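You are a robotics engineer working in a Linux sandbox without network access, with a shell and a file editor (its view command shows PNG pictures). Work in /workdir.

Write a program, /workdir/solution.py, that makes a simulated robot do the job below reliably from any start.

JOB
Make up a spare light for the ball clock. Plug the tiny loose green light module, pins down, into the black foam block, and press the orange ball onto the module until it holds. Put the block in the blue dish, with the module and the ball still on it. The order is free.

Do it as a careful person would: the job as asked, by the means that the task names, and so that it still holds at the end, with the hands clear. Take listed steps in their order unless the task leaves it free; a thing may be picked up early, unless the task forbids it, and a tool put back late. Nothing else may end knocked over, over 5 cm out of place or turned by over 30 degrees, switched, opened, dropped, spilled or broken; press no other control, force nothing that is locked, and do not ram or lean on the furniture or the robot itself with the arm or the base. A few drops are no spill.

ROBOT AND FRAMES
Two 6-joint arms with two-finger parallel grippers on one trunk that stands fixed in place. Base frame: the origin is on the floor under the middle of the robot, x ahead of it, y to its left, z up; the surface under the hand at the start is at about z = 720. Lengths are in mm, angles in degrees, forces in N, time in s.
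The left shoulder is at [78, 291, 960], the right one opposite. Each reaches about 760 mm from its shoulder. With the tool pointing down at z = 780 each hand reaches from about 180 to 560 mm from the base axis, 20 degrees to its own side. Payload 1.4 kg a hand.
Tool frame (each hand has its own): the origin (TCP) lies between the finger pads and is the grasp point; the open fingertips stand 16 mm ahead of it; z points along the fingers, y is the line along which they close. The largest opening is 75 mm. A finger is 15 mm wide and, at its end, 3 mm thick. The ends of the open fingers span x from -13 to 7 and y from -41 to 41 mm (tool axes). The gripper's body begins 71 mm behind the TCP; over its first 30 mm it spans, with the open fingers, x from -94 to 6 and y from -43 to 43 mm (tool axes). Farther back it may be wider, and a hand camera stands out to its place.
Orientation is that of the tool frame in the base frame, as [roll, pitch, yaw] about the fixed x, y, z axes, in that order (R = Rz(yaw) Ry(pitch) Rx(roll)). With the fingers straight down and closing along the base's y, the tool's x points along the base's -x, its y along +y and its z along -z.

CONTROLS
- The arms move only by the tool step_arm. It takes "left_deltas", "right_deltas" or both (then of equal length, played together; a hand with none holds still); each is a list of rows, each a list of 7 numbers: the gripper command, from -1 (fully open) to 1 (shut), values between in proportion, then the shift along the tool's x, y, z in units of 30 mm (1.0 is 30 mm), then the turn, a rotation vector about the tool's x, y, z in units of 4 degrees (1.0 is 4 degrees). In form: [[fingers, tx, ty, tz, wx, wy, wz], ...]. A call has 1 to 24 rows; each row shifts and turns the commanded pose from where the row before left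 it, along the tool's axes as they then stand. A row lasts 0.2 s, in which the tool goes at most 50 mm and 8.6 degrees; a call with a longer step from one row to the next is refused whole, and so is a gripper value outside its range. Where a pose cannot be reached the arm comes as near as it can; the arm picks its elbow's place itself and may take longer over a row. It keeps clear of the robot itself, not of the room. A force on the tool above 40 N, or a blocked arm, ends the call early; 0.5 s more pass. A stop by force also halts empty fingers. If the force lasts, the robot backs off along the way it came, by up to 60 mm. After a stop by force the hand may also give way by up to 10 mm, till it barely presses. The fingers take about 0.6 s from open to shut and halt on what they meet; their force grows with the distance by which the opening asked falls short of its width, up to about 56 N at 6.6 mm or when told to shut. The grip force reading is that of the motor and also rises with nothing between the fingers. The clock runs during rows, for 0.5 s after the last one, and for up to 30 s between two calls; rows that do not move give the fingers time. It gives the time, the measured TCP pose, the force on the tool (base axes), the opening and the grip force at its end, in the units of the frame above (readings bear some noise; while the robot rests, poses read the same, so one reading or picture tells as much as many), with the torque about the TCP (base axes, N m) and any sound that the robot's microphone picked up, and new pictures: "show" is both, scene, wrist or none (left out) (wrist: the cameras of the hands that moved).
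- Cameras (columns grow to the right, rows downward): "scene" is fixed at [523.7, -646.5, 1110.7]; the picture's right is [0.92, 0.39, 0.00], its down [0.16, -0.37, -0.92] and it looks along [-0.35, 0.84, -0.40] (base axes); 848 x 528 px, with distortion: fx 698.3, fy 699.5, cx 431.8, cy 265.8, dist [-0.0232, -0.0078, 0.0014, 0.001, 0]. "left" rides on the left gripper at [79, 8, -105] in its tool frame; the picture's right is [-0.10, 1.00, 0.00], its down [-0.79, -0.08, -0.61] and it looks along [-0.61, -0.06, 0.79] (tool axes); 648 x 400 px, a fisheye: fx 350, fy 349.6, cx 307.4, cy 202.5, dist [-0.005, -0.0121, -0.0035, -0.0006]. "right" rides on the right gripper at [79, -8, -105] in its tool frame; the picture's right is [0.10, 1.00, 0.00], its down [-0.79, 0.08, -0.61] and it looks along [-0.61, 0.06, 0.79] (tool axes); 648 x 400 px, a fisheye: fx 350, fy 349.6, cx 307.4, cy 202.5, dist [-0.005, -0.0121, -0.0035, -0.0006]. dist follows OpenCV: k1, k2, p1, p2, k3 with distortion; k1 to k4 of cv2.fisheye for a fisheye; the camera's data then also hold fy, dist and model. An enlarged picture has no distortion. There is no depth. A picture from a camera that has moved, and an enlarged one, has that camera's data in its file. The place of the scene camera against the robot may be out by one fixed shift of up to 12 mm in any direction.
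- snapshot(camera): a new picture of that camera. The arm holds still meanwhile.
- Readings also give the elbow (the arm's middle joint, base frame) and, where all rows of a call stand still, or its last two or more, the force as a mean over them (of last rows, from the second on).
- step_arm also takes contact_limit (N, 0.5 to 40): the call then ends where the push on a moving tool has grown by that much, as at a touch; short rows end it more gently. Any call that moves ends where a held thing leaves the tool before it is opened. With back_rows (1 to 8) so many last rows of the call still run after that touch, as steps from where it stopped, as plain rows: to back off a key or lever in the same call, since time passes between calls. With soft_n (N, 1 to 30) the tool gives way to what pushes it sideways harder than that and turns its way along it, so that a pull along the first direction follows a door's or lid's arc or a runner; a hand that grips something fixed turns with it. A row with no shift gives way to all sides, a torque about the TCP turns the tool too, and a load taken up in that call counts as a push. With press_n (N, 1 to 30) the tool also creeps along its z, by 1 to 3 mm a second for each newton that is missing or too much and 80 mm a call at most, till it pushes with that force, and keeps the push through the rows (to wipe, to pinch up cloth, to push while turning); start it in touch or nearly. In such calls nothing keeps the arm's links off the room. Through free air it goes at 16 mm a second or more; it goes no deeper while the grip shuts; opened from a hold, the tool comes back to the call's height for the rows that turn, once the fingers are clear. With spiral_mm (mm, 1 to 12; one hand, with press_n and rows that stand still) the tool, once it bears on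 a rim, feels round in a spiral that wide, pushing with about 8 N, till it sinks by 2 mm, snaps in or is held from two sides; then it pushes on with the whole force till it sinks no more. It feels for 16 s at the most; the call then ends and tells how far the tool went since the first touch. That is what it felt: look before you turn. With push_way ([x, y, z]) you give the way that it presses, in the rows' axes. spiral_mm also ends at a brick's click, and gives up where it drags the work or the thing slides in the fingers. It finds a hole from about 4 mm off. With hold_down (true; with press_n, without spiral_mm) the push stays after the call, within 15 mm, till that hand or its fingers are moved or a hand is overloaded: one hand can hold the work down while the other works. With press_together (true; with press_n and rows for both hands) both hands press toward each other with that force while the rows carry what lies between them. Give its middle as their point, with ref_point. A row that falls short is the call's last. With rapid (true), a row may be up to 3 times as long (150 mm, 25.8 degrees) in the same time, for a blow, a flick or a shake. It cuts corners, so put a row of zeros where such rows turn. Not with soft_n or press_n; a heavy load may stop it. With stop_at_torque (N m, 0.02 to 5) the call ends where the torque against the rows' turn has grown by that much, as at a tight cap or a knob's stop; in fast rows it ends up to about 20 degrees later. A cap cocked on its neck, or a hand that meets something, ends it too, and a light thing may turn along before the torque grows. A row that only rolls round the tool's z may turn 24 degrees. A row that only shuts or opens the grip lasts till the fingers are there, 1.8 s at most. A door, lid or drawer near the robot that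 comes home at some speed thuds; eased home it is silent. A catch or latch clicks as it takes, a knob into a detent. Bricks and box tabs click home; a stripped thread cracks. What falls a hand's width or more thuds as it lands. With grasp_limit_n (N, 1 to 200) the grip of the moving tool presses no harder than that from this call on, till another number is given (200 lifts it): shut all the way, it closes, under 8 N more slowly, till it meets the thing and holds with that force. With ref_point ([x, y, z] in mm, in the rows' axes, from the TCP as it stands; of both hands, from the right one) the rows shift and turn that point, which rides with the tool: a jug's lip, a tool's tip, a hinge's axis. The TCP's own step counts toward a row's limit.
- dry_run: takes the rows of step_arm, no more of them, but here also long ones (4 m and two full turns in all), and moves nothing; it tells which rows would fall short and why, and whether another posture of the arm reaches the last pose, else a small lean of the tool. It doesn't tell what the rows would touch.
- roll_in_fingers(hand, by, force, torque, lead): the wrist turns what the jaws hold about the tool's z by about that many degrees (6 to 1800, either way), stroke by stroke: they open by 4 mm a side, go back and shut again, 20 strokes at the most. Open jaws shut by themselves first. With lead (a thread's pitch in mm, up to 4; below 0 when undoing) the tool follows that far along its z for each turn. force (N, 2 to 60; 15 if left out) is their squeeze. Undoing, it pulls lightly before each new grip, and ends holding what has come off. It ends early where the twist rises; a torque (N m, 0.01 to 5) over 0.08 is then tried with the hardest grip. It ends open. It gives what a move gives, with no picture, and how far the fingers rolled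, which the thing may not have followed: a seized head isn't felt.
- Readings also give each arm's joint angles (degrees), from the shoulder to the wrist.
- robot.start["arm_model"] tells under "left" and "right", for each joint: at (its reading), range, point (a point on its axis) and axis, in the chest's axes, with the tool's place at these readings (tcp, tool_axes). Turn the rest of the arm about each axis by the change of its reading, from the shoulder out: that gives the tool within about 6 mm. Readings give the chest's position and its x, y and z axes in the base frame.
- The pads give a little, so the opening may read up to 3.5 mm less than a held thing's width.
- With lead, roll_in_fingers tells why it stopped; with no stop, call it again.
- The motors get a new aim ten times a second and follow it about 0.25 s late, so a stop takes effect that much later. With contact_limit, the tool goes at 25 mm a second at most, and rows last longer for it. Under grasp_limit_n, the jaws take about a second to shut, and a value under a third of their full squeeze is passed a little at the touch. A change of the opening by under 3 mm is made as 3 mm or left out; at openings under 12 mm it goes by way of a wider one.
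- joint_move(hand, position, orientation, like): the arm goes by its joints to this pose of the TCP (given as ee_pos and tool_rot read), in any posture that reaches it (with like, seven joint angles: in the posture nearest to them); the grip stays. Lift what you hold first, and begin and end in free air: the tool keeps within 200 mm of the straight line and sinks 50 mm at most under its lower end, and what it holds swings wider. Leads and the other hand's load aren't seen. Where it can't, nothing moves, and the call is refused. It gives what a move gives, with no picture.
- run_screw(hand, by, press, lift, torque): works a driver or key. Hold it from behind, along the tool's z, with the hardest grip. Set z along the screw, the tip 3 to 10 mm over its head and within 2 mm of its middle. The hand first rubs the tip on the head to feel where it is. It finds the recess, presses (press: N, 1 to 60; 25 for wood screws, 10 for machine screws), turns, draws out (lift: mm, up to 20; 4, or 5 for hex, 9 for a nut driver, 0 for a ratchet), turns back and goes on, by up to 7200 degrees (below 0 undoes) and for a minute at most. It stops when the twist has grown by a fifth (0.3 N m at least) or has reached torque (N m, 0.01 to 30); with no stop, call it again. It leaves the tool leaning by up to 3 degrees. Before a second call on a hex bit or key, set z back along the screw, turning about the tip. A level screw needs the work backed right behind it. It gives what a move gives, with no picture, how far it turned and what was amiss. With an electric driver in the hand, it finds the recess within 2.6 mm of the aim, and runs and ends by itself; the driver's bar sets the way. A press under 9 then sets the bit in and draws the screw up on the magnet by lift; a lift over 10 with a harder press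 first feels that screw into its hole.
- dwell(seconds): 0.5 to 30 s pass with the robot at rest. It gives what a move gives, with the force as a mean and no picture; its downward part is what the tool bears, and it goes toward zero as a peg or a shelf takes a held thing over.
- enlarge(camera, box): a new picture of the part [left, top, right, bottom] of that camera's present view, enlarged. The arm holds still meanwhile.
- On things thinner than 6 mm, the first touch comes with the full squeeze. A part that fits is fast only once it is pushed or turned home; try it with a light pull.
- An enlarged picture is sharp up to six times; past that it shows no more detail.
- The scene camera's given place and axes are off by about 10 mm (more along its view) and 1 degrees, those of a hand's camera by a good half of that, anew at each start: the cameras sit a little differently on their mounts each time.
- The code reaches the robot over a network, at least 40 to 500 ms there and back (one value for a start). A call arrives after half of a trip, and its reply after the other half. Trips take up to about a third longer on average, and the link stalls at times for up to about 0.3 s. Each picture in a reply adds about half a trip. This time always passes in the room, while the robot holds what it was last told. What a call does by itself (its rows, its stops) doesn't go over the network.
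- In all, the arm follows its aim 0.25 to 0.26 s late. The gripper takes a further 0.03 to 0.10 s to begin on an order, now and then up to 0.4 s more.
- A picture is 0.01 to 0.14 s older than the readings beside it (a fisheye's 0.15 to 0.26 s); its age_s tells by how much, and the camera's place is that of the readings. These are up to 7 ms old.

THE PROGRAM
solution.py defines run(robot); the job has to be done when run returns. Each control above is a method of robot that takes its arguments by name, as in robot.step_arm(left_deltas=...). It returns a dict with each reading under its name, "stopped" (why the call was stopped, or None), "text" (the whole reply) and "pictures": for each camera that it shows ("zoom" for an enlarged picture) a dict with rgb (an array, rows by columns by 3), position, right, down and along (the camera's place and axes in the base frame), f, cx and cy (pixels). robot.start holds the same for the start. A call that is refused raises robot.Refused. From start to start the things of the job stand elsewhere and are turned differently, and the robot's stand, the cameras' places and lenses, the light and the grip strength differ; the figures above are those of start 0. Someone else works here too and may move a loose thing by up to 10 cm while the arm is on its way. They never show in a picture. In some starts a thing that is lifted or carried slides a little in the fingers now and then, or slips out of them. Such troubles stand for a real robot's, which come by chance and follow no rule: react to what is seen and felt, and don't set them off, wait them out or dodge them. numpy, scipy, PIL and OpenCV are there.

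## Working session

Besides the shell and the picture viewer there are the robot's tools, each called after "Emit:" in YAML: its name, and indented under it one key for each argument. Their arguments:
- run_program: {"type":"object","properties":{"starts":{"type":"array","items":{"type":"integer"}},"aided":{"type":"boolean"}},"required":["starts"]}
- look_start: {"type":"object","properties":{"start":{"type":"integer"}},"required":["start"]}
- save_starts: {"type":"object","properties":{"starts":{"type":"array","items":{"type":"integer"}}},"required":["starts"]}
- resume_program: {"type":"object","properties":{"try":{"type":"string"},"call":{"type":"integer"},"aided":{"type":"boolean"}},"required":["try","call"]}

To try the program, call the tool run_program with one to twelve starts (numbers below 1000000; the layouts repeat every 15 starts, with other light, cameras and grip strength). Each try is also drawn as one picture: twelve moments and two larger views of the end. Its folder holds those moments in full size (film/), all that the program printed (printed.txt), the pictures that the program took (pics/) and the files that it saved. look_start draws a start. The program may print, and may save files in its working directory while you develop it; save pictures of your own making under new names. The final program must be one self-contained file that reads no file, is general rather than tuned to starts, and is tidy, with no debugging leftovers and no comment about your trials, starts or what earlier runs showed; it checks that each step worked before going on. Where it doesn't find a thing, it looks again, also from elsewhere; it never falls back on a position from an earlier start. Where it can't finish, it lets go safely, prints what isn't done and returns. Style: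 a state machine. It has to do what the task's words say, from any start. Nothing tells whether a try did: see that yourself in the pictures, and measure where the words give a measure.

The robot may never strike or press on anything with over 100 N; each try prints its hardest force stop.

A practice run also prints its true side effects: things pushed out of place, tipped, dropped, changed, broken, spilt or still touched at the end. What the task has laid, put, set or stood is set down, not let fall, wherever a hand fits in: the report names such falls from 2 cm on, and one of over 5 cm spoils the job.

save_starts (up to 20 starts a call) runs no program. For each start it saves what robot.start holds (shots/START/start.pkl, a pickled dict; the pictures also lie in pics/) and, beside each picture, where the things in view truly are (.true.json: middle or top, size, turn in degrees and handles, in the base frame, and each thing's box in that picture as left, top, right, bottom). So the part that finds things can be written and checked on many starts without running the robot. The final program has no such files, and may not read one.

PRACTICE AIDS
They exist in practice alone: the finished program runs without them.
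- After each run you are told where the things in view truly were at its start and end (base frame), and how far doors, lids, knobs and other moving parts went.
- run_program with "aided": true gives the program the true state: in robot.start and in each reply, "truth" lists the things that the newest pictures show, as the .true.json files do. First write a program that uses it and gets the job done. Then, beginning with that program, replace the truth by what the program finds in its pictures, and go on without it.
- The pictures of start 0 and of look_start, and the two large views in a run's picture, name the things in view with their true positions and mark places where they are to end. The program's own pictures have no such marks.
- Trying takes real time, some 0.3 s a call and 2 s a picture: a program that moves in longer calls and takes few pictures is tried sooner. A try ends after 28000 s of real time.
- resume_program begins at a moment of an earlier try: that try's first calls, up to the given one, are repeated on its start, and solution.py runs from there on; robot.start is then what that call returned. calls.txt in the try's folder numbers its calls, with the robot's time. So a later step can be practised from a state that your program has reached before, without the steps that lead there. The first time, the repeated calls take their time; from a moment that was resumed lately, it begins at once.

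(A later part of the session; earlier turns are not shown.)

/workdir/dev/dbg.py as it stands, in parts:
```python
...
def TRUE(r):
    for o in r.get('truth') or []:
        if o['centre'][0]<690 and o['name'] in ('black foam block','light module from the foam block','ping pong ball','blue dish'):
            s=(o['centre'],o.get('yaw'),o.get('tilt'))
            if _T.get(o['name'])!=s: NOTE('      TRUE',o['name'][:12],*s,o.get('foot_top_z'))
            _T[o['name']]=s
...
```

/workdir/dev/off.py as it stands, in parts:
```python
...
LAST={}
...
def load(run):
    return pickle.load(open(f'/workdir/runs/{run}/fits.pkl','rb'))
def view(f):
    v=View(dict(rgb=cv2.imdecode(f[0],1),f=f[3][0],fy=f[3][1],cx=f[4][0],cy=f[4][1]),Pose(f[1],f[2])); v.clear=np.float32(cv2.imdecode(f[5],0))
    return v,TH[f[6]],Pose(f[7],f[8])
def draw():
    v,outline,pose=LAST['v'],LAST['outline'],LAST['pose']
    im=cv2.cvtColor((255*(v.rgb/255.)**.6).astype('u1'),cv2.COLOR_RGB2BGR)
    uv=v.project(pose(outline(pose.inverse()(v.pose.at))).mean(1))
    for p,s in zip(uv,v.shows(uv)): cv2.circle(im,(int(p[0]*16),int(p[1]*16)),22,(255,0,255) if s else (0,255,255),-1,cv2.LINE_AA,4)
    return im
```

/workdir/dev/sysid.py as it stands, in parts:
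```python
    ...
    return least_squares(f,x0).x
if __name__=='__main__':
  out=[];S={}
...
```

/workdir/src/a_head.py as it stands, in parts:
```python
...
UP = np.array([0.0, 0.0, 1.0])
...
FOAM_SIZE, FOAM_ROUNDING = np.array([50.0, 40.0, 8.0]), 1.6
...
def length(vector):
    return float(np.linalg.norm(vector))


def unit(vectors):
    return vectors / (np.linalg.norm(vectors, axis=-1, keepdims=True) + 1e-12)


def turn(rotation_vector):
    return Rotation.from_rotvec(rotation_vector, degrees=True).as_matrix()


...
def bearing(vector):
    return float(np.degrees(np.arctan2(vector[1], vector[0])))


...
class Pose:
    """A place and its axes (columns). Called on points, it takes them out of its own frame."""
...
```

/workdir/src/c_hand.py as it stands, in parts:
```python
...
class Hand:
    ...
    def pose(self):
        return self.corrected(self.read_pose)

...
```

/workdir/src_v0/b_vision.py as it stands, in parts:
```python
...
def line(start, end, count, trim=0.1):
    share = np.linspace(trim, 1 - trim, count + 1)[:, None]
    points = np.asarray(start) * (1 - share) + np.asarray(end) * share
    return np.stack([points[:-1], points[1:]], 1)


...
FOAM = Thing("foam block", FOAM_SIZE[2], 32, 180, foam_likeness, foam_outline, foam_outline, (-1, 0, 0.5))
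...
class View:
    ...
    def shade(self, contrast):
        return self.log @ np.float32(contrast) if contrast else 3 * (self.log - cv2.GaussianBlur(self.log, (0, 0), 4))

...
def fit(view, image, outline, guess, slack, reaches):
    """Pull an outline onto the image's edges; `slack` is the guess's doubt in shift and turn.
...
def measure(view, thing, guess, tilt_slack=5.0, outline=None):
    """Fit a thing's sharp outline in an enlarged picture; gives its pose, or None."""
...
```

```bash
cd /workdir && for s in 1 5 6; do echo == $s; grep -E 'STATE|gap|slant|heard|out of reach|spot' runs/034_start$s/trace.txt | cut -c1-200 | awk '/PICK_BALL/{f=1} f' | head -50; cat runs/034_start$s/printed.txt; done
```

```text
== 1
STATE PICK_BALL
slant 20
STATE PRESS_BALL
gap [ 2.1 -0.5 11.9]
gap [-1.8  0.2 10. ]
gap [-0.   0.4  0.9]
gap [2.4 0.3 8.6]
gap [0.  0.2 1. ]
gap [ 1.2 -0.1  9.7]
gap [-0.1 -0.2  1. ]
gap [ 2.2 -0.1  8. ]
gap [-0.1 -0.   1.1]
gap [ 2.6 -0.2  8. ]
gap [-0.2 -0.3  1.1]
gap [-0.2  0.1  9.1]
gap [-0.1  0.2  1. ]
gap [ 1.3 -0.   8.1]
gap [-0.  -0.   0.9]
gap [1.4 0.3 9.1]
gap [-0.   0.5  1. ]
gap [2.4 0.2 8.9]
gap [-0.1  0.3  1. ]
gap [2.6 0.1 8.4]
gap [-0.2  0.1  1. ]
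gap [ 2.1 -0.   8.3]
gap [-0.2 -0.1  1.1]
gap [ 0.5 -0.2  9.6]
gap [ 0.8 -0.3  0.9]
gap [-0.3 -0.1  8.7]
gap [-0.1  0.3  1. ]
gap [2.7 0.1 7.7]
gap [-0.   0.2  1. ]
STATE RECOVER
STATE SURVEY
STATE PICK_BALL
slant 20
STATE PRESS_BALL
gap [ 0.9 -0.3 12.7]
gap [-1.6  0.7 10.1]
gap [-1.8  0.3  3.8]
gap [-0.2 -0.4  8.2]
gap [ 0.8 -0.3  1.2]
gap [1.  0.3 1.2]
gap [0.6 0.2 1.3]
gap [0.5 0.  1.2]
gap [ 5.5 -0.4  8.5]
gap [ 0.4 -0.3  1.2]
gap [0.4 0.4 1.3]
gap [ 0.6 -0.1  1.2]
gap [ 0.8 -0.2  1.2]
PLUG_MODULE: stopped in row 5 (left hand): the held thing left the tool; the commanded pose is now the measured one
PRESS_BALL: the ball does not go home
PRESS_BALL: a pose is out of reach
PRESS_BALL: a pose is out of reach
PRESS_BALL: a pose is out of reach
GIVE_UP
== 5
STATE PICK_BALL
slant 30
STATE PRESS_BALL
gap [ 1.3  2.7 11.8]
gap [ 1.8  1.4 11.1]
gap [-4.4 -1.4  3.4]
gap [2.2 1.  9.8]
gap [-4.2 -1.2  3.6]
gap [1.9 1.7 9.8]
gap [0.9 1.4 3.6]
gap [-3.  -0.8  8.7]
gap [-7.7 -2.6  2.4]
gap [-13.5  -3.1  -1.4]
gap [1.5 2.2 9.3]
gap [-0.5 -0.2  1. ]
gap [ 0.8 -0.1 11.3]
gap [-0.3 -0.   1. ]
gap [ 1.2 -0.3  9.7]
gap [-0.8 -0.5  0.9]
gap [ 2.1  0.  11.2]
gap [-0.8 -0.6  1. ]
gap [ 1.7 -0.5 11.1]
gap [-0.5 -0.7  1. ]
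gap [ 1.4 -0.6 12.3]
gap [-0.5 -0.5  0.9]
gap [-0.5  0.1 10.5]
gap [-1.1 -0.2  1.1]
 r t236.5 n24 at[354.    7.5 745.8] lead[-26.8 -26.  -28.1] Fz8.4 w38.8 g23.4   {'heard': 'snap'}
gap [-0.  -0.3 -0.6]
gap [ 9.3  5.3 -0. ]
STATE RECOVER
STATE SURVEY
STATE PICK_BALL
slant 40
slant 40
STATE PRESS_BALL
STATE RECOVER
STATE SURVEY
STATE PICK_BALL
slant 40
slant 40
STATE PRESS_BALL
STATE RECOVER
STATE SURVEY
STATE PICK_BALL
slant 45
slant 40
STATE PRESS_BALL
STATE RECOVER
STATE SURVEY
PRESS_BALL: the foam block is no longer under the hand
PRESS_BALL: the light module is not in sight
PRESS_BALL: the light module is not in sight
PRESS_BALL: the light module is not in sight
PRESS_BALL: the light module is not in sight
GIVE_UP
== 6
STATE PICK_BALL
slant 25
STATE PRESS_BALL
gap [-3.  -1.5 13.7]
gap [-1.5  1.2  9.1]
gap [-2.2  0.4  3.3]
gap [-1.   0.2  8.2]
gap [-1.5 -2.5  3.6]
gap [-0.5 -1.8  8.5]
gap [-1.2 -1.9  3.5]
gap [-1.7 -0.5  9.2]
gap [-0.5  0.9  0.8]
gap [1.2 0.9 9.7]
gap [-0.4  1.   0.7]
gap [1.6 0.5 9.5]
gap [-1.5  0.7  0.9]
gap [ 1.2  0.8 10.4]
gap [-0.9  0.2  0.9]
gap [ 0.5  0.1 10.2]
gap [-1.3  0.6  0.9]
gap [-0.4  0.7  7.5]
gap [-1.4  0.3  1. ]
gap [1.  0.6 9.7]
gap [-1.4  0.9  0.9]
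gap [0.3 0.8 9.6]
gap [-1.4  0.7  0.9]
gap [ 0.5 -0.2  8.1]
gap [-0.5 -0.3  1. ]
gap [0.5 0.3 8.7]
gap [-1.2  0.3  0.9]
gap [0.1 0.4 9.3]
gap [-1.3  0.4  0.9]
STATE RECOVER
STATE SURVEY
STATE PICK_BALL
slant 20
STATE PRESS_BALL
gap [-0.8 -0.3 12.1]
gap [-0.5  0.7 10.5]
gap [-1.9  0.5  3. ]
 r t342.1 n24 at[362.4  10.6 758.7] lead[-10.1 -11.3 -12.7] Fz3.9 w38.5 g22.8   {'heard': 'snap'}
gap [ 0.8  0.2 -1.2]
gap [ 5.9  4.5 -1.3]
gap [ 4.5  3.3 -0.9]
STATE RECOVER
STATE SURVEY
STATE PICK_BALL
slant 35
STATE PRESS_BALL
STATE RECOVER
PRESS_BALL: the ball does not go home
PRESS_BALL: the foam block is no longer under the hand
PRESS_BALL: the light module is not in sight
SURVEY: the light module is not in sight
PRESS_BALL: the light module is not where it seemed to be
GIVE_UP
```

```bash
cd /workdir && cat dev/off.py dev/mont.py; ls dev; ls runs | tail -20; nproc; free -g
```

```text
import pickle,sys,glob
src=open('/workdir/src/a_head.py').read()+open('/workdir/src/b_vision.py').read()
exec(src)
np.set_printoptions(precision=2,suppress=True,linewidth=200)
LAST={}
def DEBUG(v,th,outline,pose,sup): LAST.update(v=v,outline=outline,pose=pose,sup=sup)
TH={t.name:t for t in (FOAM,MODULE,BALL,DISH)}
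def load(run):
    return pickle.load(open(f'/workdir/runs/{run}/fits.pkl','rb'))
def view(f):
    v=View(dict(rgb=cv2.imdecode(f[0],1),f=f[3][0],fy=f[3][1],cx=f[4][0],cy=f[4][1]),Pose(f[1],f[2])); v.clear=np.float32(cv2.imdecode(f[5],0))
    return v,TH[f[6]],Pose(f[7],f[8])
def draw():
    v,outline,pose=LAST['v'],LAST['outline'],LAST['pose']
    im=cv2.cvtColor((255*(v.rgb/255.)**.6).astype('u1'),cv2.COLOR_RGB2BGR)
    uv=v.project(pose(outline(pose.inverse()(v.pose.at))).mean(1))
    for p,s in zip(uv,v.shows(uv)): cv2.circle(im,(int(p[0]*16),int(p[1]*16)),22,(255,0,255) if s else (0,255,255),-1,cv2.LINE_AA,4)
    return im
import sys
from PIL import Image, ImageDraw
out,cols,w=sys.argv[1],int(sys.argv[2]),int(sys.argv[3])
fs=sys.argv[4:]
ims=[Image.open(f).convert('RGB') for f in fs]
h=int(w*0.625) if any(i.size[0]!=i.size[1] for i in ims) else w
M=Image.new('RGB',(w*cols,h*((len(ims)+cols-1)//cols)))
for i,(im,f) in enumerate(zip(ims,fs)):
    s=min(w/im.size[0],h/im.size[1])
    im=im.resize((int(im.size[0]*s),int(im.size[1]*s)),Image.LANCZOS)
    p=f.split('/')
    ImageDraw.Draw(im).text((3,3),(p[-3][-10:]+' ' if len(p)>2 else '')+p[-1],fill=(255,255,0))
    M.paste(im,((i%cols)*w,(i//cols)*h))
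M.save(out)
a.png
base0.py
col.py
dbg.py
e1.py
e2.py
e3.py
e4.py
e5.py
e5h.py
e6.py
e7.py
fing.py
kin.py
m_left.png
m_right.png
m_scene.png
mods.pkl
mont.py
o1.txt
o2.txt
off.py
sysid.pkl
sysid.py
t1.py
t_ba.py
t_coarse.py
t_fine.py
t_k.py
tail.py
vis0.py
028_start0
029_start0
030_start0
031_start0
032_start0
033_start0
033_start1
033_start2
034_start0
034_start1
034_start10
034_start11
034_start12
034_start3
034_start4
034_start5
034_start6
034_start7
034_start8
034_start9
2
               total        used        free      shared  buff/cache   available
Mem:               3           0           3           0           0           3
Swap:              0           0           0
```

```bash
cd /workdir && grep -n -B12 -A22 "heard" runs/034_start5/trace.txt | tail -42 | cut -c1-190; echo; grep -n -B6 -A22 "heard" runs/034_start6/trace.txt | tail -30 | cut -c1-190
```

```text
114-      TRUE black foam b [340.0, 0.0, 730.0] 78.0 0 [726.0, 735.0]
115-      TRUE light module [340.0, 0.0, 738.0] -102.0 0 [735.0, 742.0]
116- l t101.4 n4 at[337.5  -5.2 747.8] lead[-0.6  2.8 -5.8] Fz1.5 w19.2 g13.6   
117-      TRUE black foam b [342.0, -1.0, 725.0] 78.0 0 [721.0, 729.0]
118-      TRUE light module [342.0, -1.0, 733.0] -102.0 0 [729.0, 737.0]
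119- l t102.6 n2 at[336.   -5.6 746.4] lead[-2.7  2.7 -8.5] Fz3.5 w19.2 g13.6   
--
359-   fit68 ball sup 0.92 at [354.    9.6 757.8] yaw -133.3 tilt 148.1
360-hold [-6.4 -0.1  4.9] [ 0.  0. -0.]
361-   fit69 foam block sup 0.94 at [354.4  10.  724.3] yaw 77.3 tilt 0.6
362-gap [-0.5  0.1 10.5]
363- r t230.2 n4 at[350.3   4.2 748.7] lead[-1.6 -1.8 -7.3] Fz3.0 w38.8 g23.8   
364-      TRUE black foam b [354.0, 17.0, 724.0] 79.0 0 [720.0, 728.0]
365-      TRUE light module [354.0, 17.0, 732.0] -102.0 0 [728.0, 736.0]
366-      TRUE ping pong ba [353.0, 15.0, 753.0] -68.0 2 [732.0, 773.0]
367-   fit70 ball sup 1.00 at [355.9   9.9 747.8] yaw -133.5 tilt 148.2
368-hold [-6.3 -0.   4.9] [ 0.  0. -0.]
369-   fit71 foam block sup 1.00 at [356.4  10.8 723.6] yaw 77.0 tilt 0.6
370-gap [-1.1 -0.2  1.1]
371: r t236.5 n24 at[354.    7.5 745.8] lead[-26.8 -26.  -28.1] Fz8.4 w38.8 g23.4   {'heard': 'snap'}
372-      TRUE black foam b [358.0, 20.0, 723.0] 79.0 0 [719.0, 727.0]
373-      TRUE light module [358.0, 20.0, 731.0] -101.0 0 [727.0, 735.0]
374-      TRUE ping pong ba [357.0, 19.0, 751.0] -67.0 1 [731.0, 771.0]
375-   fit72 ball sup 0.96 at [359.4  13.2 745. ] yaw -132.9 tilt 148.0
376-hold [-6.2 -0.   4.8] [ 0.  0. -0.]
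377-   fit73 foam block sup 0.97 at [359.2  13.4 722.5] yaw 77.7 tilt 0.5
378-gap [-0.  -0.3 -0.6]
379- r t240.2 n12 at[352.3   7.3 757.5] lead[3.2 3.6 5.5] Fz-2.9 w38.8 g23.8   
380-      TRUE black foam b [355.0, 18.0, 733.0] 79.0 1 [729.0, 738.0]
381-      TRUE light module [355.0, 18.0, 741.0] -101.0 1 [737.0, 746.0]
382-      TRUE ping pong ba [355.0, 18.0, 761.0] -67.0 1 [741.0, 781.0]
383-   fit74 ball sup 0.98 at [357.7  12.9 756.7] yaw -133.2 tilt 148.2
384-hold [-6.2 -0.   4.8] [ 0.  0. -0.]
385-   fit75 foam block sup 0.62 at [355.    2.6 733.6] yaw 77.6 tilt 0.5
386-gap [ 9.3  5.3 -0. ]
387- r t242.5 n4 at[348.8  -4.5 755. ] lead[3.1 1.4 4.2] Fz-1.9 w38.8 g23.4   
388-      TRUE black foam b [350.0, 6.0, 731.0] 78.0 1 [726.0, 736.0]
389-      TRUE light module [351.0, 6.0, 739.0] -102.0 1 [735.0, 743.0]
390-      TRUE ping pong ba [351.0, 6.0, 758.0] -68.0 1 [738.0, 779.0]
391-   fit76 ball sup 0.98 at [354.3   1.  754.1] yaw -133.9 tilt 149.0
392-hold [-6.2 -0.   4.8] [ 0.  0. -0.]
393-   fit77 foam block sup 0.60 at [351.2 -10.1 731. ] yaw 77.3 tilt 0.5

--
458- r t335.4 n5 at[360.5   9.  763.3] lead[-2.8 -3.8 -9.9] Fz3.4 w38.5 g22.3   
459-      TRUE ping pong ba [363.0, -1.0, 755.0] -70.0 0 [736.0, 775.0]
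460-   fit92 ball sup 0.75 at [363.8  12.6 759.5] yaw -134.8 tilt 160.0
461-hold [-3.3  0.2  5.2] [ 0.  0. -0.]
462-   fit93 foam block sup 1.00 at [365.5  13.6 733.5] yaw 86.4 tilt 0.7
463-gap [-1.9  0.5  3. ]
464: r t342.1 n24 at[362.4  10.6 758.7] lead[-10.1 -11.3 -12.7] Fz3.9 w38.5 g22.8   {'heard': 'snap'}
465-      TRUE black foam b [366.0, 1.0, 723.0] -95.0 0 [719.0, 728.0]
466-      TRUE light module [366.0, 1.0, 732.0] -95.0 0 [727.0, 736.0]
467-      TRUE ping pong ba [366.0, 0.0, 751.0] -70.0 0 [731.0, 771.0]
468-   fit94 ball sup 0.78 at [365.6  14.1 755. ] yaw -134.2 tilt 160.6
469-hold [-3.2  0.1  5.1] [ 0.  0. -0.]
470-   fit95 foam block sup 0.97 at [365.2  13.4 733.1] yaw 87.7 tilt 0.7
471-gap [ 0.8  0.2 -1.2]
472- r t345.3 n7 at[361.7   9.8 769.6] lead[0.9 1.2 5.7] Fz-1.8 w38.5 g21.8   
473-      TRUE black foam b [365.0, 0.0, 733.0] -96.0 1 [729.0, 738.0]
474-      TRUE light module [365.0, -1.0, 741.0] -96.0 1 [737.0, 746.0]
475-      TRUE ping pong ba [365.0, -1.0, 761.0] -70.0 1 [741.0, 781.0]
476-   fit96 ball sup 0.76 at [365.   13.3 765.9] yaw -134.5 tilt 159.9
477-hold [-3.2  0.1  5.1] [ 0.  0. -0.]
478-   fit97 foam block sup 0.82 at [364.    5.9 744.1] yaw 87.1 tilt 0.7
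479-gap [ 5.9  4.5 -1.3]
480- r t347.8 n3 at[359.7   0.3 767. ] lead[1.9 0.6 5.8] Fz-1.2 w38.5 g22.0   
481-      TRUE black foam b [362.0, -9.0, 731.0] -96.0 0 [727.0, 735.0]
482-      TRUE light module [362.0, -9.0, 739.0] -96.0 0 [735.0, 743.0]
483-      TRUE ping pong ba [362.0, -9.0, 758.0] -71.0 0 [738.0, 778.0]
484-   fit98 ball sup 0.92 at [362.8   3.3 763.6] yaw -135.2 tilt 160.5
485-hold [-2.9 -0.   4.6] [ 0.  0. -0.]
486-   fit99 foam block sup 0.85 at [361.9  -2.2 741.4] yaw 86.6 tilt 0.7
```

```bash
cd /workdir && awk '/PICK_BALL/{n++} n==2' runs/034_start1/trace.txt | cut -c1-170 | sed -n 30,110p
```

```text
 r t282.8 n5 at[339.3  -6.4 768.5] lead[-2.5  0.  -4.7] Fz1.6 w38.5 g23.6 {'grasp_limit_n': 25}  
   fit98 ball sup 0.90 at [342.2  -3.4 764.9] yaw -133.4 tilt 160.4
hold [-2.7 -0.   4.8] [ 0.  0. -0.]
   fit99 foam block sup 1.00 at [341.3  -3.8 729.1] yaw 104.6 tilt 0.1
gap [ 0.9 -0.3 12.7]
 r t284.5 n3 at[336.5  -7.8 766.4] lead[1.7 2.9 4.5] Fz-1.3 w38.5 g23.6   
      TRUE ping pong ba [341.0, -5.0, 762.0] -70.0 5 [740.0, 784.0]
 r t285.7 n3 at[338.5  -8.3 766. ] lead[ 1.8  0.6 -0.5] Fz0.7 w38.5 g23.5   
      TRUE ping pong ba [342.0, -5.0, 762.0] -70.0 5 [741.0, 784.0]
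   fit100 ball sup 0.84 at [341.3  -5.4 762.4] yaw -133.5 tilt 160.4
hold [-2.6 -0.   4.7] [ 0.  0. -0.]
   fit101 foam block sup 0.98 at [342.9  -4.7 729.2] yaw 104.4 tilt 0.1
gap [-1.6  0.7 10.1]
 r t287.6 n4 at[340.4  -7.5 758.7] lead[ -3.1  -5.4 -10.1] Fz4.7 w38.5 g23.3   
      TRUE black foam b [346.0, -2.0, 724.0] -75.0 0 [720.0, 728.0]
      TRUE light module [346.0, -2.0, 732.0] 106.0 0 [728.0, 736.0]
      TRUE ping pong ba [343.0, -4.0, 756.0] -70.0 4 [734.0, 777.0]
   fit102 ball sup 0.94 at [343.1  -4.7 755.2] yaw -133.7 tilt 160.1
hold [-2.5 -0.   4.6] [ 0.  0. -0.]
   fit103 foam block sup 0.97 at [344.6  -3.6 728.4] yaw 104.3 tilt 0.2
gap [-1.8  0.3  3.8]
 r t289.8 n6 at[341.6  -7.7 763.3] lead[3.5 2.9 8. ] Fz-2.3 w38.5 g24.0   
      TRUE black foam b [345.0, -3.0, 724.0] -75.0 0 [720.0, 728.0]
      TRUE light module [345.0, -3.0, 732.0] 106.0 0 [728.0, 736.0]
      TRUE ping pong ba [344.0, -4.0, 759.0] -70.0 4 [738.0, 781.0]
 r t290.8 n2 at[341.4  -7.2 764.8] lead[2.1 4.4 7.3] Fz-1.8 w38.5 g24.3   
      TRUE ping pong ba [345.0, -4.0, 761.0] -70.0 4 [739.0, 782.0]
   fit104 ball sup 0.88 at [344.3  -4.2 761.3] yaw -133.7 tilt 160.0
hold [-2.7 -0.   4.7] [ 0.  0. -0.]
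   fit105 foam block sup 0.98 at [344.1  -3.8 730. ] yaw 104.5 tilt 0.2
gap [-0.2 -0.4  8.2]
 r t293.0 n6 at[340.   -7.1 756.3] lead[-3.1 -2.6 -7. ] Fz1.3 w38.5 g23.6   
      TRUE black foam b [344.0, -4.0, 724.0] -74.0 0 [720.0, 728.0]
      TRUE light module [344.0, -4.0, 732.0] 106.0 0 [728.0, 736.0]
      TRUE ping pong ba [344.0, -5.0, 753.0] -70.0 4 [731.0, 775.0]
   fit106 ball sup 0.98 at [342.7  -4.3 752.8] yaw -133.6 tilt 160.2
hold [-2.5 -0.   4.6] [ 0.  0. -0.]
   fit107 foam block sup 0.94 at [342.   -4.7 728.5] yaw 104.6 tilt 0.3
gap [ 0.8 -0.3  1.2]
 r t298.8 n24 at[338.3  -9.  755.4] lead[-14.4 -12.8 -15.1] Fz4.0 w38.5 g23.5   
      TRUE black foam b [342.0, -6.0, 724.0] -73.0 0 [720.0, 728.0]
      TRUE light module [342.0, -6.0, 732.0] 107.0 0 [728.0, 736.0]
      TRUE ping pong ba [342.0, -5.0, 753.0] -70.0 3 [732.0, 774.0]
   fit108 ball sup 0.96 at [341.1  -6.1 752. ] yaw -133.2 tilt 158.6
hold [-2.5 -0.1  4.6] [ 0.  0. -0.]
   fit109 foam block sup 1.00 at [340.6  -7.1 727.7] yaw 105.6 tilt 0.2
gap [1.  0.3 1.2]
 r t304.6 n24 at[338.4 -11.9 754.9] lead[-14.2 -14.4 -15.4] Fz6.1 w38.5 g23.3   
      TRUE black foam b [342.0, -8.0, 724.0] -73.0 0 [719.0, 728.0]
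      TRUE light module [342.0, -8.0, 732.0] 107.0 0 [728.0, 736.0]
      TRUE ping pong ba [342.0, -8.0, 753.0] -69.0 2 [732.0, 774.0]
   fit110 ball sup 0.96 at [341.1  -9.1 751.6] yaw -133.0 tilt 158.4
hold [-2.4 -0.   4.5] [ 0.  0. -0.]
   fit111 foam block sup 1.00 at [340.7  -9.7 727.2] yaw 105.8 tilt 0.2
gap [0.6 0.2 1.3]
 r t310.5 n24 at[337.8 -14.5 755.1] lead[-13.9 -14.5 -15.9] Fz5.8 w38.5 g23.6   
      TRUE black foam b [342.0, -10.0, 724.0] -73.0 0 [719.0, 728.0]
      TRUE light module [342.0, -10.0, 732.0] 107.0 0 [728.0, 736.0]
      TRUE ping pong ba [342.0, -11.0, 753.0] -70.0 3 [732.0, 774.0]
   fit112 ball sup 0.96 at [340.4 -11.8 751.8] yaw -133.4 tilt 158.8
hold [-2.3 -0.   4.5] [ 0.  0. -0.]
   fit113 foam block sup 1.00 at [340.  -12.2 727.4] yaw 105.8 tilt 0.1
gap [0.5 0.  1.2]
 r t313.1 n8 at[336.1 -16.7 763.8] lead[3.3 4.8 6.4] Fz-3.2 w38.5 g23.0   
      TRUE black foam b [337.0, -16.0, 724.0] -73.0 0 [720.0, 728.0]
      TRUE light module [337.0, -16.0, 732.0] 107.0 0 [728.0, 736.0]
      TRUE ping pong ba [339.0, -14.0, 760.0] -70.0 4 [738.0, 782.0]
 r t314.3 n3 at[335.6 -15.5 763.5] lead[ 0.5  1.1 -2.3] Fz0.9 w38.5 g23.4   
      TRUE ping pong ba [340.0, -13.0, 760.0] -70.0 4 [738.0, 782.0]
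 r t315.2 n2 at[336.4 -17.4 763.7] lead[3.5 2.5 1.3] Fz-0.9 w38.5 g23.5   
      TRUE ping pong ba [339.0, -14.0, 760.0] -70.0 4 [738.0, 782.0]
 r t316.2 n2 at[336.2 -15.7 764.2] lead[ 0.8  2.2 -2.2] Fz0.7 w38.5 g23.7   
      TRUE ping pong ba [340.0, -13.0, 761.0] -70.0 4 [739.0, 783.0]
 r t317.2 n2 at[336.3 -15.7 764.2] lead[ 1.7  1.9 -2. ] Fz1.2 w38.5 g23.6   
   fit114 ball sup 0.86 at [338.9 -13.  760.7] yaw -134.0 tilt 160.3
hold [-2.4 -0.   4.6] [ 0.  0. -0.]
   fit115 foam block sup 0.89 at [334.8 -16.7 729.1] yaw 105.7 tilt 0.1
gap [ 5.5 -0.4  8.5]
 r t319.2 n5 at[331.5 -19.5 755.5] lead[-3.9 -3.  -6.8] Fz4.0 w38.5 g23.5   
      TRUE black foam b [336.0, -17.0, 723.0] -73.0 0 [719.0, 728.0]
      TRUE light module [336.0, -17.0, 731.0] 107.0 0 [727.0, 736.0]
```

```bash
cd /workdir && python dev/mont.py dev/a.png 3 600 runs/034_start5/fit_075.jpg runs/034_start5/fit_069.jpg runs/034_start6/fit_097.jpg runs/034_start1/fit_115.jpg runs/034_start1/fit_113.jpg runs/034_start6/fit_095.jpg; grep -n -B3 'gap \[-4.4' runs/034_start5/trace.txt | cut -c1-150
```

```text
182-   fit28 ball sup 1.00 at [343.4  -9.1 750.1] yaw -134.1 tilt 147.8
183-hold [-5.9  0.   4.6] [ 0.  0. -0.]
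184-   fit29 foam block sup 0.97 at [345.5  -5.  723.6] yaw 75.9 tilt 0.2
185:gap [-4.4 -1.4  3.4]
```

View /workdir/dev/a.png

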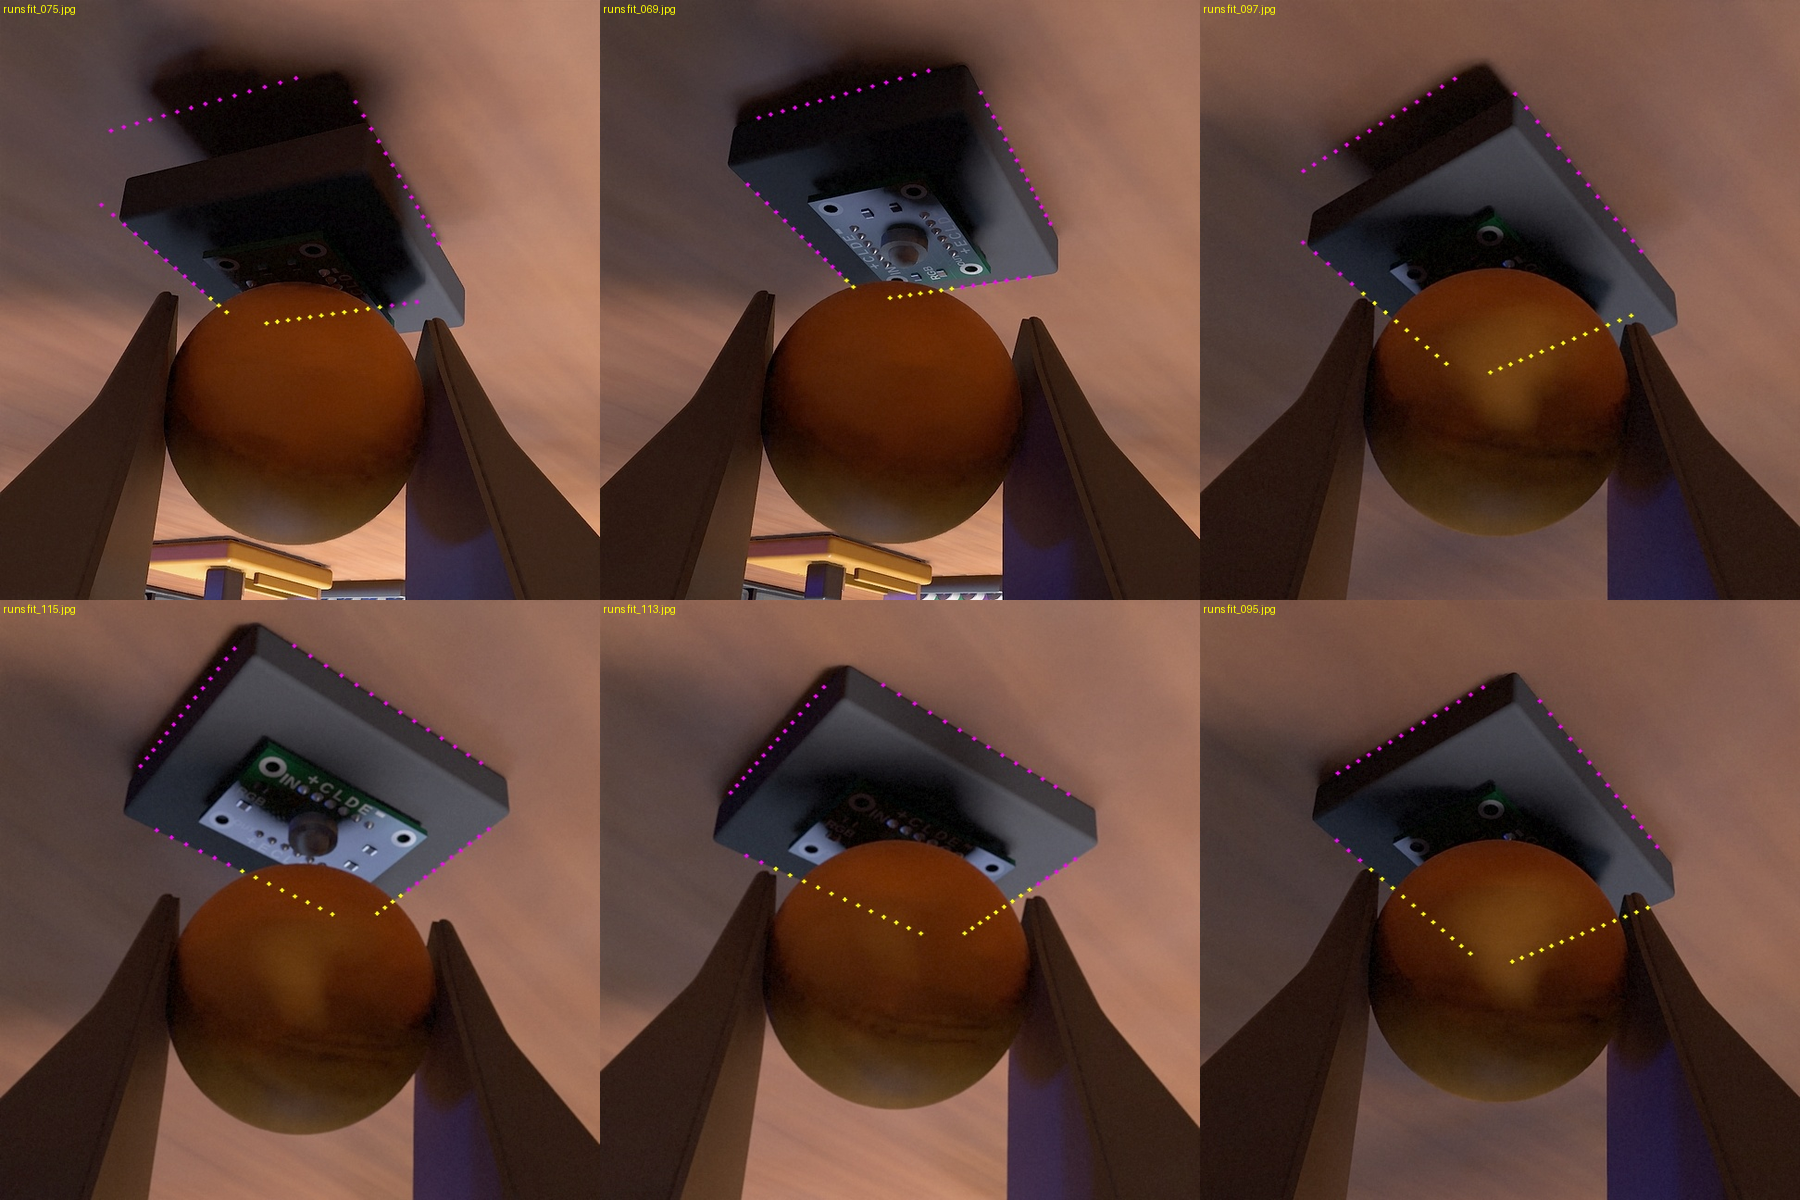

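```bash
cd /workdir && cat > dev/t2.py <<'E'
exec(open('/workdir/dev/off.py').read())
cases=[('034_start5',75),('034_start5',69),('034_start6',97),('034_start1',113)]
rows=[]
for run,n in cases:
    v,th,p=view(load(run)[n-1])
    ims=[]
    for c in [(-1,0,.5),(-.7,0,1),(-1,0,1),(-1,0.5,.5)]:
        s=v.shade(c); s=(s-np.median(s))*200+110
        ims.append(cv2.resize(np.clip(s,0,255).astype('u1')[:int(s.shape[0]*.7)],(480,336),interpolation=cv2.INTER_AREA))
    rows.append(np.hstack(ims))
cv2.imwrite('/workdir/dev/a.png',np.vstack(rows)); print(v.rgb.shape)
E
python dev/t2.py
```

```text
(648, 648, 3)
```

View /workdir/dev/a.png

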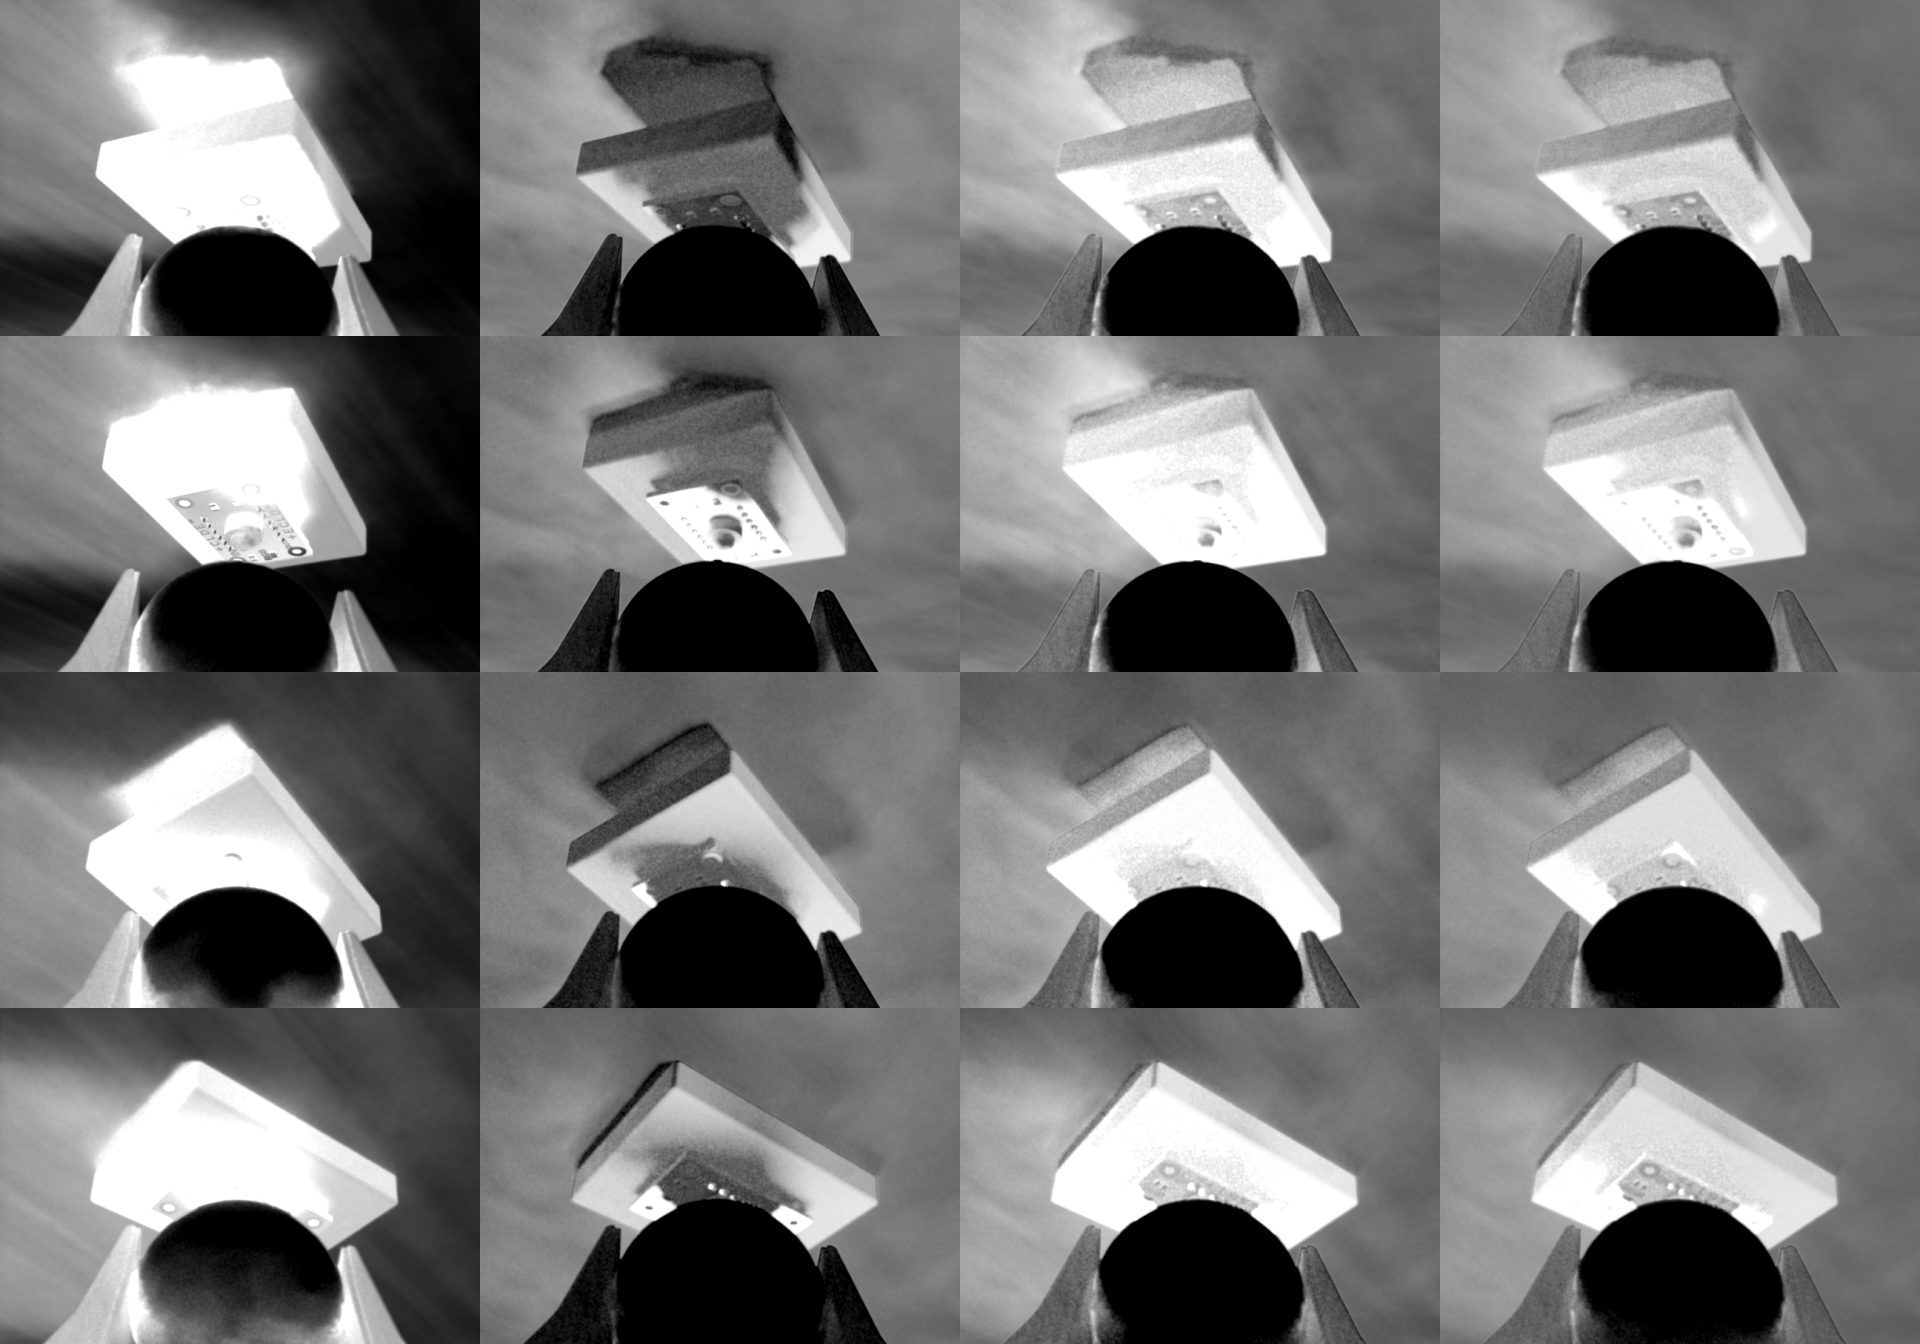

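```bash
cd /workdir && cat > dev/ds.py <<'E'
import re,glob,os
def cases(pattern):
    out=[]
    for d in sorted(glob.glob('/workdir/runs/'+pattern)):
        T={}; prev=None; state=None; slant=None
        for l in open(d+'/trace.txt'):
            m=re.match(r'\s+TRUE (.+?) \[(.+?)\] (\S+) (\S+)',l)
            if m: T[m[1][:4]]=np.array(eval(m[2])); prev=None
            if l.startswith('STATE'): state=l.split()[1]
            if l.startswith('slant'): slant=int(l.split()[1])
            if re.match(r' [lr] t',l): prev=None
            m=re.match(r'\s+fit(\d+) (.+) sup',l)
            if m:
                out.append(dict(run=os.path.basename(d),n=int(m[1]),name=m[2],prev=prev,T=dict(T),state=state,slant=slant))
                prev=(int(m[1]),m[2])
    return out
E
cat > dev/t3.py <<'E'
exec(open('/workdir/dev/off.py').read()); exec(open('/workdir/dev/ds.py').read())
def top_outline(eye,tiltw=1.0,posts=True,bottom=False):
    r=FOAM_ROUNDING; core=FOAM_SIZE-2*r
    corners=np.array([[1,1,0],[1,-1,0],[-1,-1,0],[-1,1,0],[1,1,0]])*core/2
    near=[np.dot(eye-s,s+e)>0 for s,e in zip(corners[:-1],corners[1:])]
    sides=[]
    for i,(s,e) in enumerate(zip(corners[:-1],corners[1:])):
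        n=unit(tiltw*unit(s+e)+UP) if near[i] else unit(np.cross(eye-s+r*UP,e-s))
        o=r*(n-UP); sides.append(line(s+o,e+o,14,.08))
        if near[i] and bottom:
            drop=(r+core[2])*UP; o=r*unit(np.cross(eye-s+drop,e-s))-drop; sides.append(line(s+o,e+o,14,.08))
        if posts and near[i]!=near[i-1]:
            a,b=s-r*UP,s-(r+core[2])*UP
            if not near[i]: a,b=b,a
            o=r*unit(np.cross(eye-a,b-a)); sides.append(line(a+o,b+o,4,0))
    return np.concatenate(sides)
import dataclasses
V={'old':((-1,0,.5),foam_outline),
   'top':((-1,0,1),lambda e:top_outline(e,posts=False)),
   'top.85':((-.85,0,1),lambda e:top_outline(e,posts=False)),
   'topposts':((-1,0,.9),top_outline),
   'all':((-1,0,.85),lambda e:top_outline(e,bottom=True))}
if __name__=='__main__':
  C=[c for c in cases('03[34]_*') if c['name']=='foam block' and c['prev'] and c['prev'][1]!='foam block']
  print(len(C)); res=[]; cache={}
  from collections import Counter; cnt=Counter()
  for c in C:
    key=(c['run'],c['state']); cnt[key]+=1
    if cnt[key]>12 and cnt[key]%3: continue
    if c['run'] not in cache: cache={c['run']:load(c['run'])}
    F=cache[c['run']]; v,th,p=view(F[c['n']-1]); held=F[c['prev'][0]-1][7]
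    tg=c['T']['ping' if c['prev'][1]=='ball' else 'ligh']-c['T']['blac']
    if length(tg[:2])>15: continue
    R=turn(bearing(held-v.pose.at)*UP); row={}
    for k,(con,out) in V.items():
        measure(v,dataclasses.replace(FOAM,contrast=con),Pose(held-tg+(4 if c['prev'][1]=='ball' else 5)*UP,turn(p.yaw*UP)),0.4,out)
        row[k]=np.append((held-LAST['pose'].at-tg)@R,LAST['sup'])
    res.append((c,row))
  pickle.dump(res,open('/workdir/dev/t3.pkl','wb'))
  for nm in ('light module','ball'):
    for k in V:
        E=np.array([r[k] for c,r in res if c['prev'][1]==nm]); med=np.median(E,0)
        print(nm,k,len(E),'med',med,'mad',1.48*np.median(abs(E-med),0),'std',E.std(0),'bad',(np.linalg.norm((E-med)[:,:2],axis=1)>2).sum(),'minsup',E[:,3].min())
E
time python dev/t3.py
```

```text
251
light module old 58 med [ 0.05  0.01 -5.07  1.  ] mad [0.45 0.24 0.49 0.  ] std [0.47 0.31 0.47 0.05] bad 0 minsup 0.7272727272727273
light module top 58 med [ 3.01  0.33 -4.79  0.94] mad [0.7  0.26 0.62 0.09] std [0.98 0.43 1.95 0.1 ] bad 4 minsup 0.717391304347826
light module top.85 58 med [ 2.93  0.31 -4.73  0.92] mad [0.75 0.27 0.6  0.11] std [1.23 0.46 2.25 0.1 ] bad 6 minsup 0.7083333333333334
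light module topposts 58 med [ 2.91  0.31 -4.83  0.8 ] mad [0.67 0.25 0.54 0.05] std [1.04 0.36 1.09 0.06] bad 4 minsup 0.6296296296296297
light module all 58 med [-0.07  0.   -4.86  0.77] mad [0.41 0.23 0.53 0.02] std [0.68 0.31 0.44 0.04] bad 3 minsup 0.6333333333333333
ball old 120 med [ 1.21  0.12 -4.87  0.98] mad [0.98 0.59 0.62 0.03] std [2.39 1.33 1.46 0.1 ] bad 27 minsup 0.5813953488372093
ball top 120 med [ 7.8  -0.92 -9.9   0.86] mad [3.06 0.97 2.99 0.1 ] std [3.84 1.05 3.69 0.11] bad 70 minsup 0.5535714285714286
ball top.85 120 med [ 7.18 -0.92 -9.02  0.87] mad [4.99 0.98 3.07 0.12] std [4.35 0.95 3.8  0.11] bad 78 minsup 0.5714285714285714
ball topposts 120 med [ 7.5  -0.82 -9.25  0.72] mad [4.58 0.98 3.39 0.08] std [4.14 1.23 4.21 0.08] bad 79 minsup 0.5
ball all 120 med [ 0.63  0.08 -4.54  0.58] mad [0.7  0.49 0.62 0.06] std [1.83 0.65 1.37 0.08] bad 14 minsup 0.38571428571428573
real	2m34.739s
user	2m45.327s
sys	0m7.616s
```

```bash
cd /workdir && cat > dev/t4.py <<'E'
__name__='x'
exec(open('/workdir/dev/t3.py').read())
res=pickle.load(open('/workdir/dev/t3.pkl','rb'))
sel=[(c,r) for c,r in res if c['prev'][1]=='ball']
for c,r in sel: 
    if length(r['all'][:2]-[.6,0])>1.5 or length(r['old'][:2]-[.6,0])>2: print(c['run'],c['n'],c['slant'],r['old'],r['all'])
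ims=[]
for c,r in sel[::20]:
    F=load(c['run']); v,th,p=view(F[c['n']-1]); held=F[c['prev'][0]-1][7]; tg=c['T']['ping']-c['T']['blac']
    con,out=V['all']; measure(v,dataclasses.replace(FOAM,contrast=con),Pose(held-tg+4*UP,turn(p.yaw*UP)),0.4,out)
    im=draw()[:420]; s=v.shade(con); s=np.clip((s-np.median(s))*130+80,0,255).astype('u1')[:420]
    ims.append(np.vstack([im,cv2.cvtColor(s,cv2.COLOR_GRAY2BGR)]))
cv2.imwrite('/workdir/dev/a.png',np.vstack([np.hstack(ims[:3]),np.hstack(ims[3:6])]))
E
python dev/t4.py
```

```text
033_start2 38 5 [-0.88 -0.12 -4.12  1.  ] [-0.94 -0.14 -4.14  0.6 ]
033_start2 46 5 [ 1.7   0.13 -3.46  0.9 ] [ 4.85  0.66 -3.3   0.57]
033_start2 50 5 [ 3.57  0.35 -4.3   0.88] [ 6.66  0.88 -4.17  0.43]
033_start2 52 5 [ 3.64  0.85 -4.37  0.81] [ 6.78  1.38 -4.16  0.55]
033_start2 54 5 [ 6.11  1.28 -4.11  0.82] [ 0.5   0.41 -3.72  0.63]
033_start2 56 5 [ 4.51  0.38 -4.37  0.78] [ 7.24  0.85 -4.14  0.48]
033_start2 58 5 [ 6.99  0.95 -4.13  0.76] [-1.04 -0.35 -3.76  0.62]
033_start2 60 5 [ 6.55  0.78 -4.19  0.82] [ 7.78  1.02 -3.96  0.44]
034_start0 36 15 [ 6.16  3.64 -3.86  0.78] [ 6.    3.57 -3.88  0.45]
034_start0 38 15 [ 3.3   1.56 -4.71  0.85] [ 0.23 -0.1  -4.49  0.54]
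034_start0 40 15 [ 8.05  4.54 -4.76  0.73] [-2.46 -0.3  -0.57  0.39]
034_start0 42 15 [ 7.62  5.43 -3.74  0.73] [-0.03  1.29 -3.24  0.48]
034_start1 53 20 [ 4.05  0.62 -7.47  0.72] [ 0.92 -0.16 -4.67  0.56]
034_start11 29 10 [-7.83  0.16  8.76  0.91] [-0.18  0.37 -4.46  0.59]
034_start12 27 5 [ 0.72  0.08 -5.03  1.  ] [ 2.47  0.75 -8.21  0.58]
034_start12 29 5 [ 0.3  -0.52 -4.04  1.  ] [ 2.1   0.17 -7.24  0.58]
034_start12 31 5 [ 0.5  -0.37 -4.36  1.  ] [ 4.18 -1.57 -4.42  0.52]
034_start4 25 5 [ 4.24  0.35 -9.83  0.89] [ 1.24 -0.66 -5.21  0.71]
034_start4 33 5 [ 0.49 -0.73 -4.76  0.9 ] [ 2.88  0.24 -8.14  0.59]
034_start5 31 30 [ 5.21  2.04 -5.08  0.73] [ 1.29  0.17 -5.14  0.67]
034_start5 35 30 [ 3.6   1.72 -5.33  0.77] [ 0.64  0.41 -5.21  0.67]
034_start5 37 30 [ 4.7   1.79 -4.37  0.68] [ 0.91  0.19 -4.07  0.53]
034_start5 39 30 [ 4.41  1.74 -5.32  0.74] [ 0.97  0.14 -5.25  0.53]
034_start5 47 30 [ 4.32  1.38 -4.93  0.69] [ 0.38 -0.25 -4.53  0.55]
034_start5 77 30 [11.41  6.33 -4.    0.58] [-0.27  0.43 -4.08  0.58]
034_start6 101 20 [ 9.9   6.94 -5.41  0.62] [-3.57 -2.45 -5.06  0.43]
034_start7 33 10 [ 5.04  2.16 -4.66  0.85] [ 7.25  1.24 -7.86  0.48]
034_start7 35 10 [ 4.46  1.89 -3.62  0.88] [ 0.8   0.28 -3.17  0.55]
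034_start7 37 10 [ 7.56  4.33 -3.52  0.71] [-0.66  0.6  -3.21  0.54]
034_start7 39 10 [ 7.75  3.43 -3.59  0.79] [ 0.72  0.27 -3.07  0.57]
034_start8 39 25 [-0.74  0.33 -4.41  0.92] [-1.01  0.33 -4.3   0.71]
034_start8 43 25 [ 4.08 -0.15 -4.07  0.89] [ 3.97 -0.12 -4.07  0.58]
034_start9 31 20 [ 0.74  0.47 -5.51  1.  ] [ 4.59 -1.41 -5.52  0.54]
034_start9 33 20 [ 2.01 -0.83 -4.58  0.94] [-5.07 -0.17  6.31  0.42]
```

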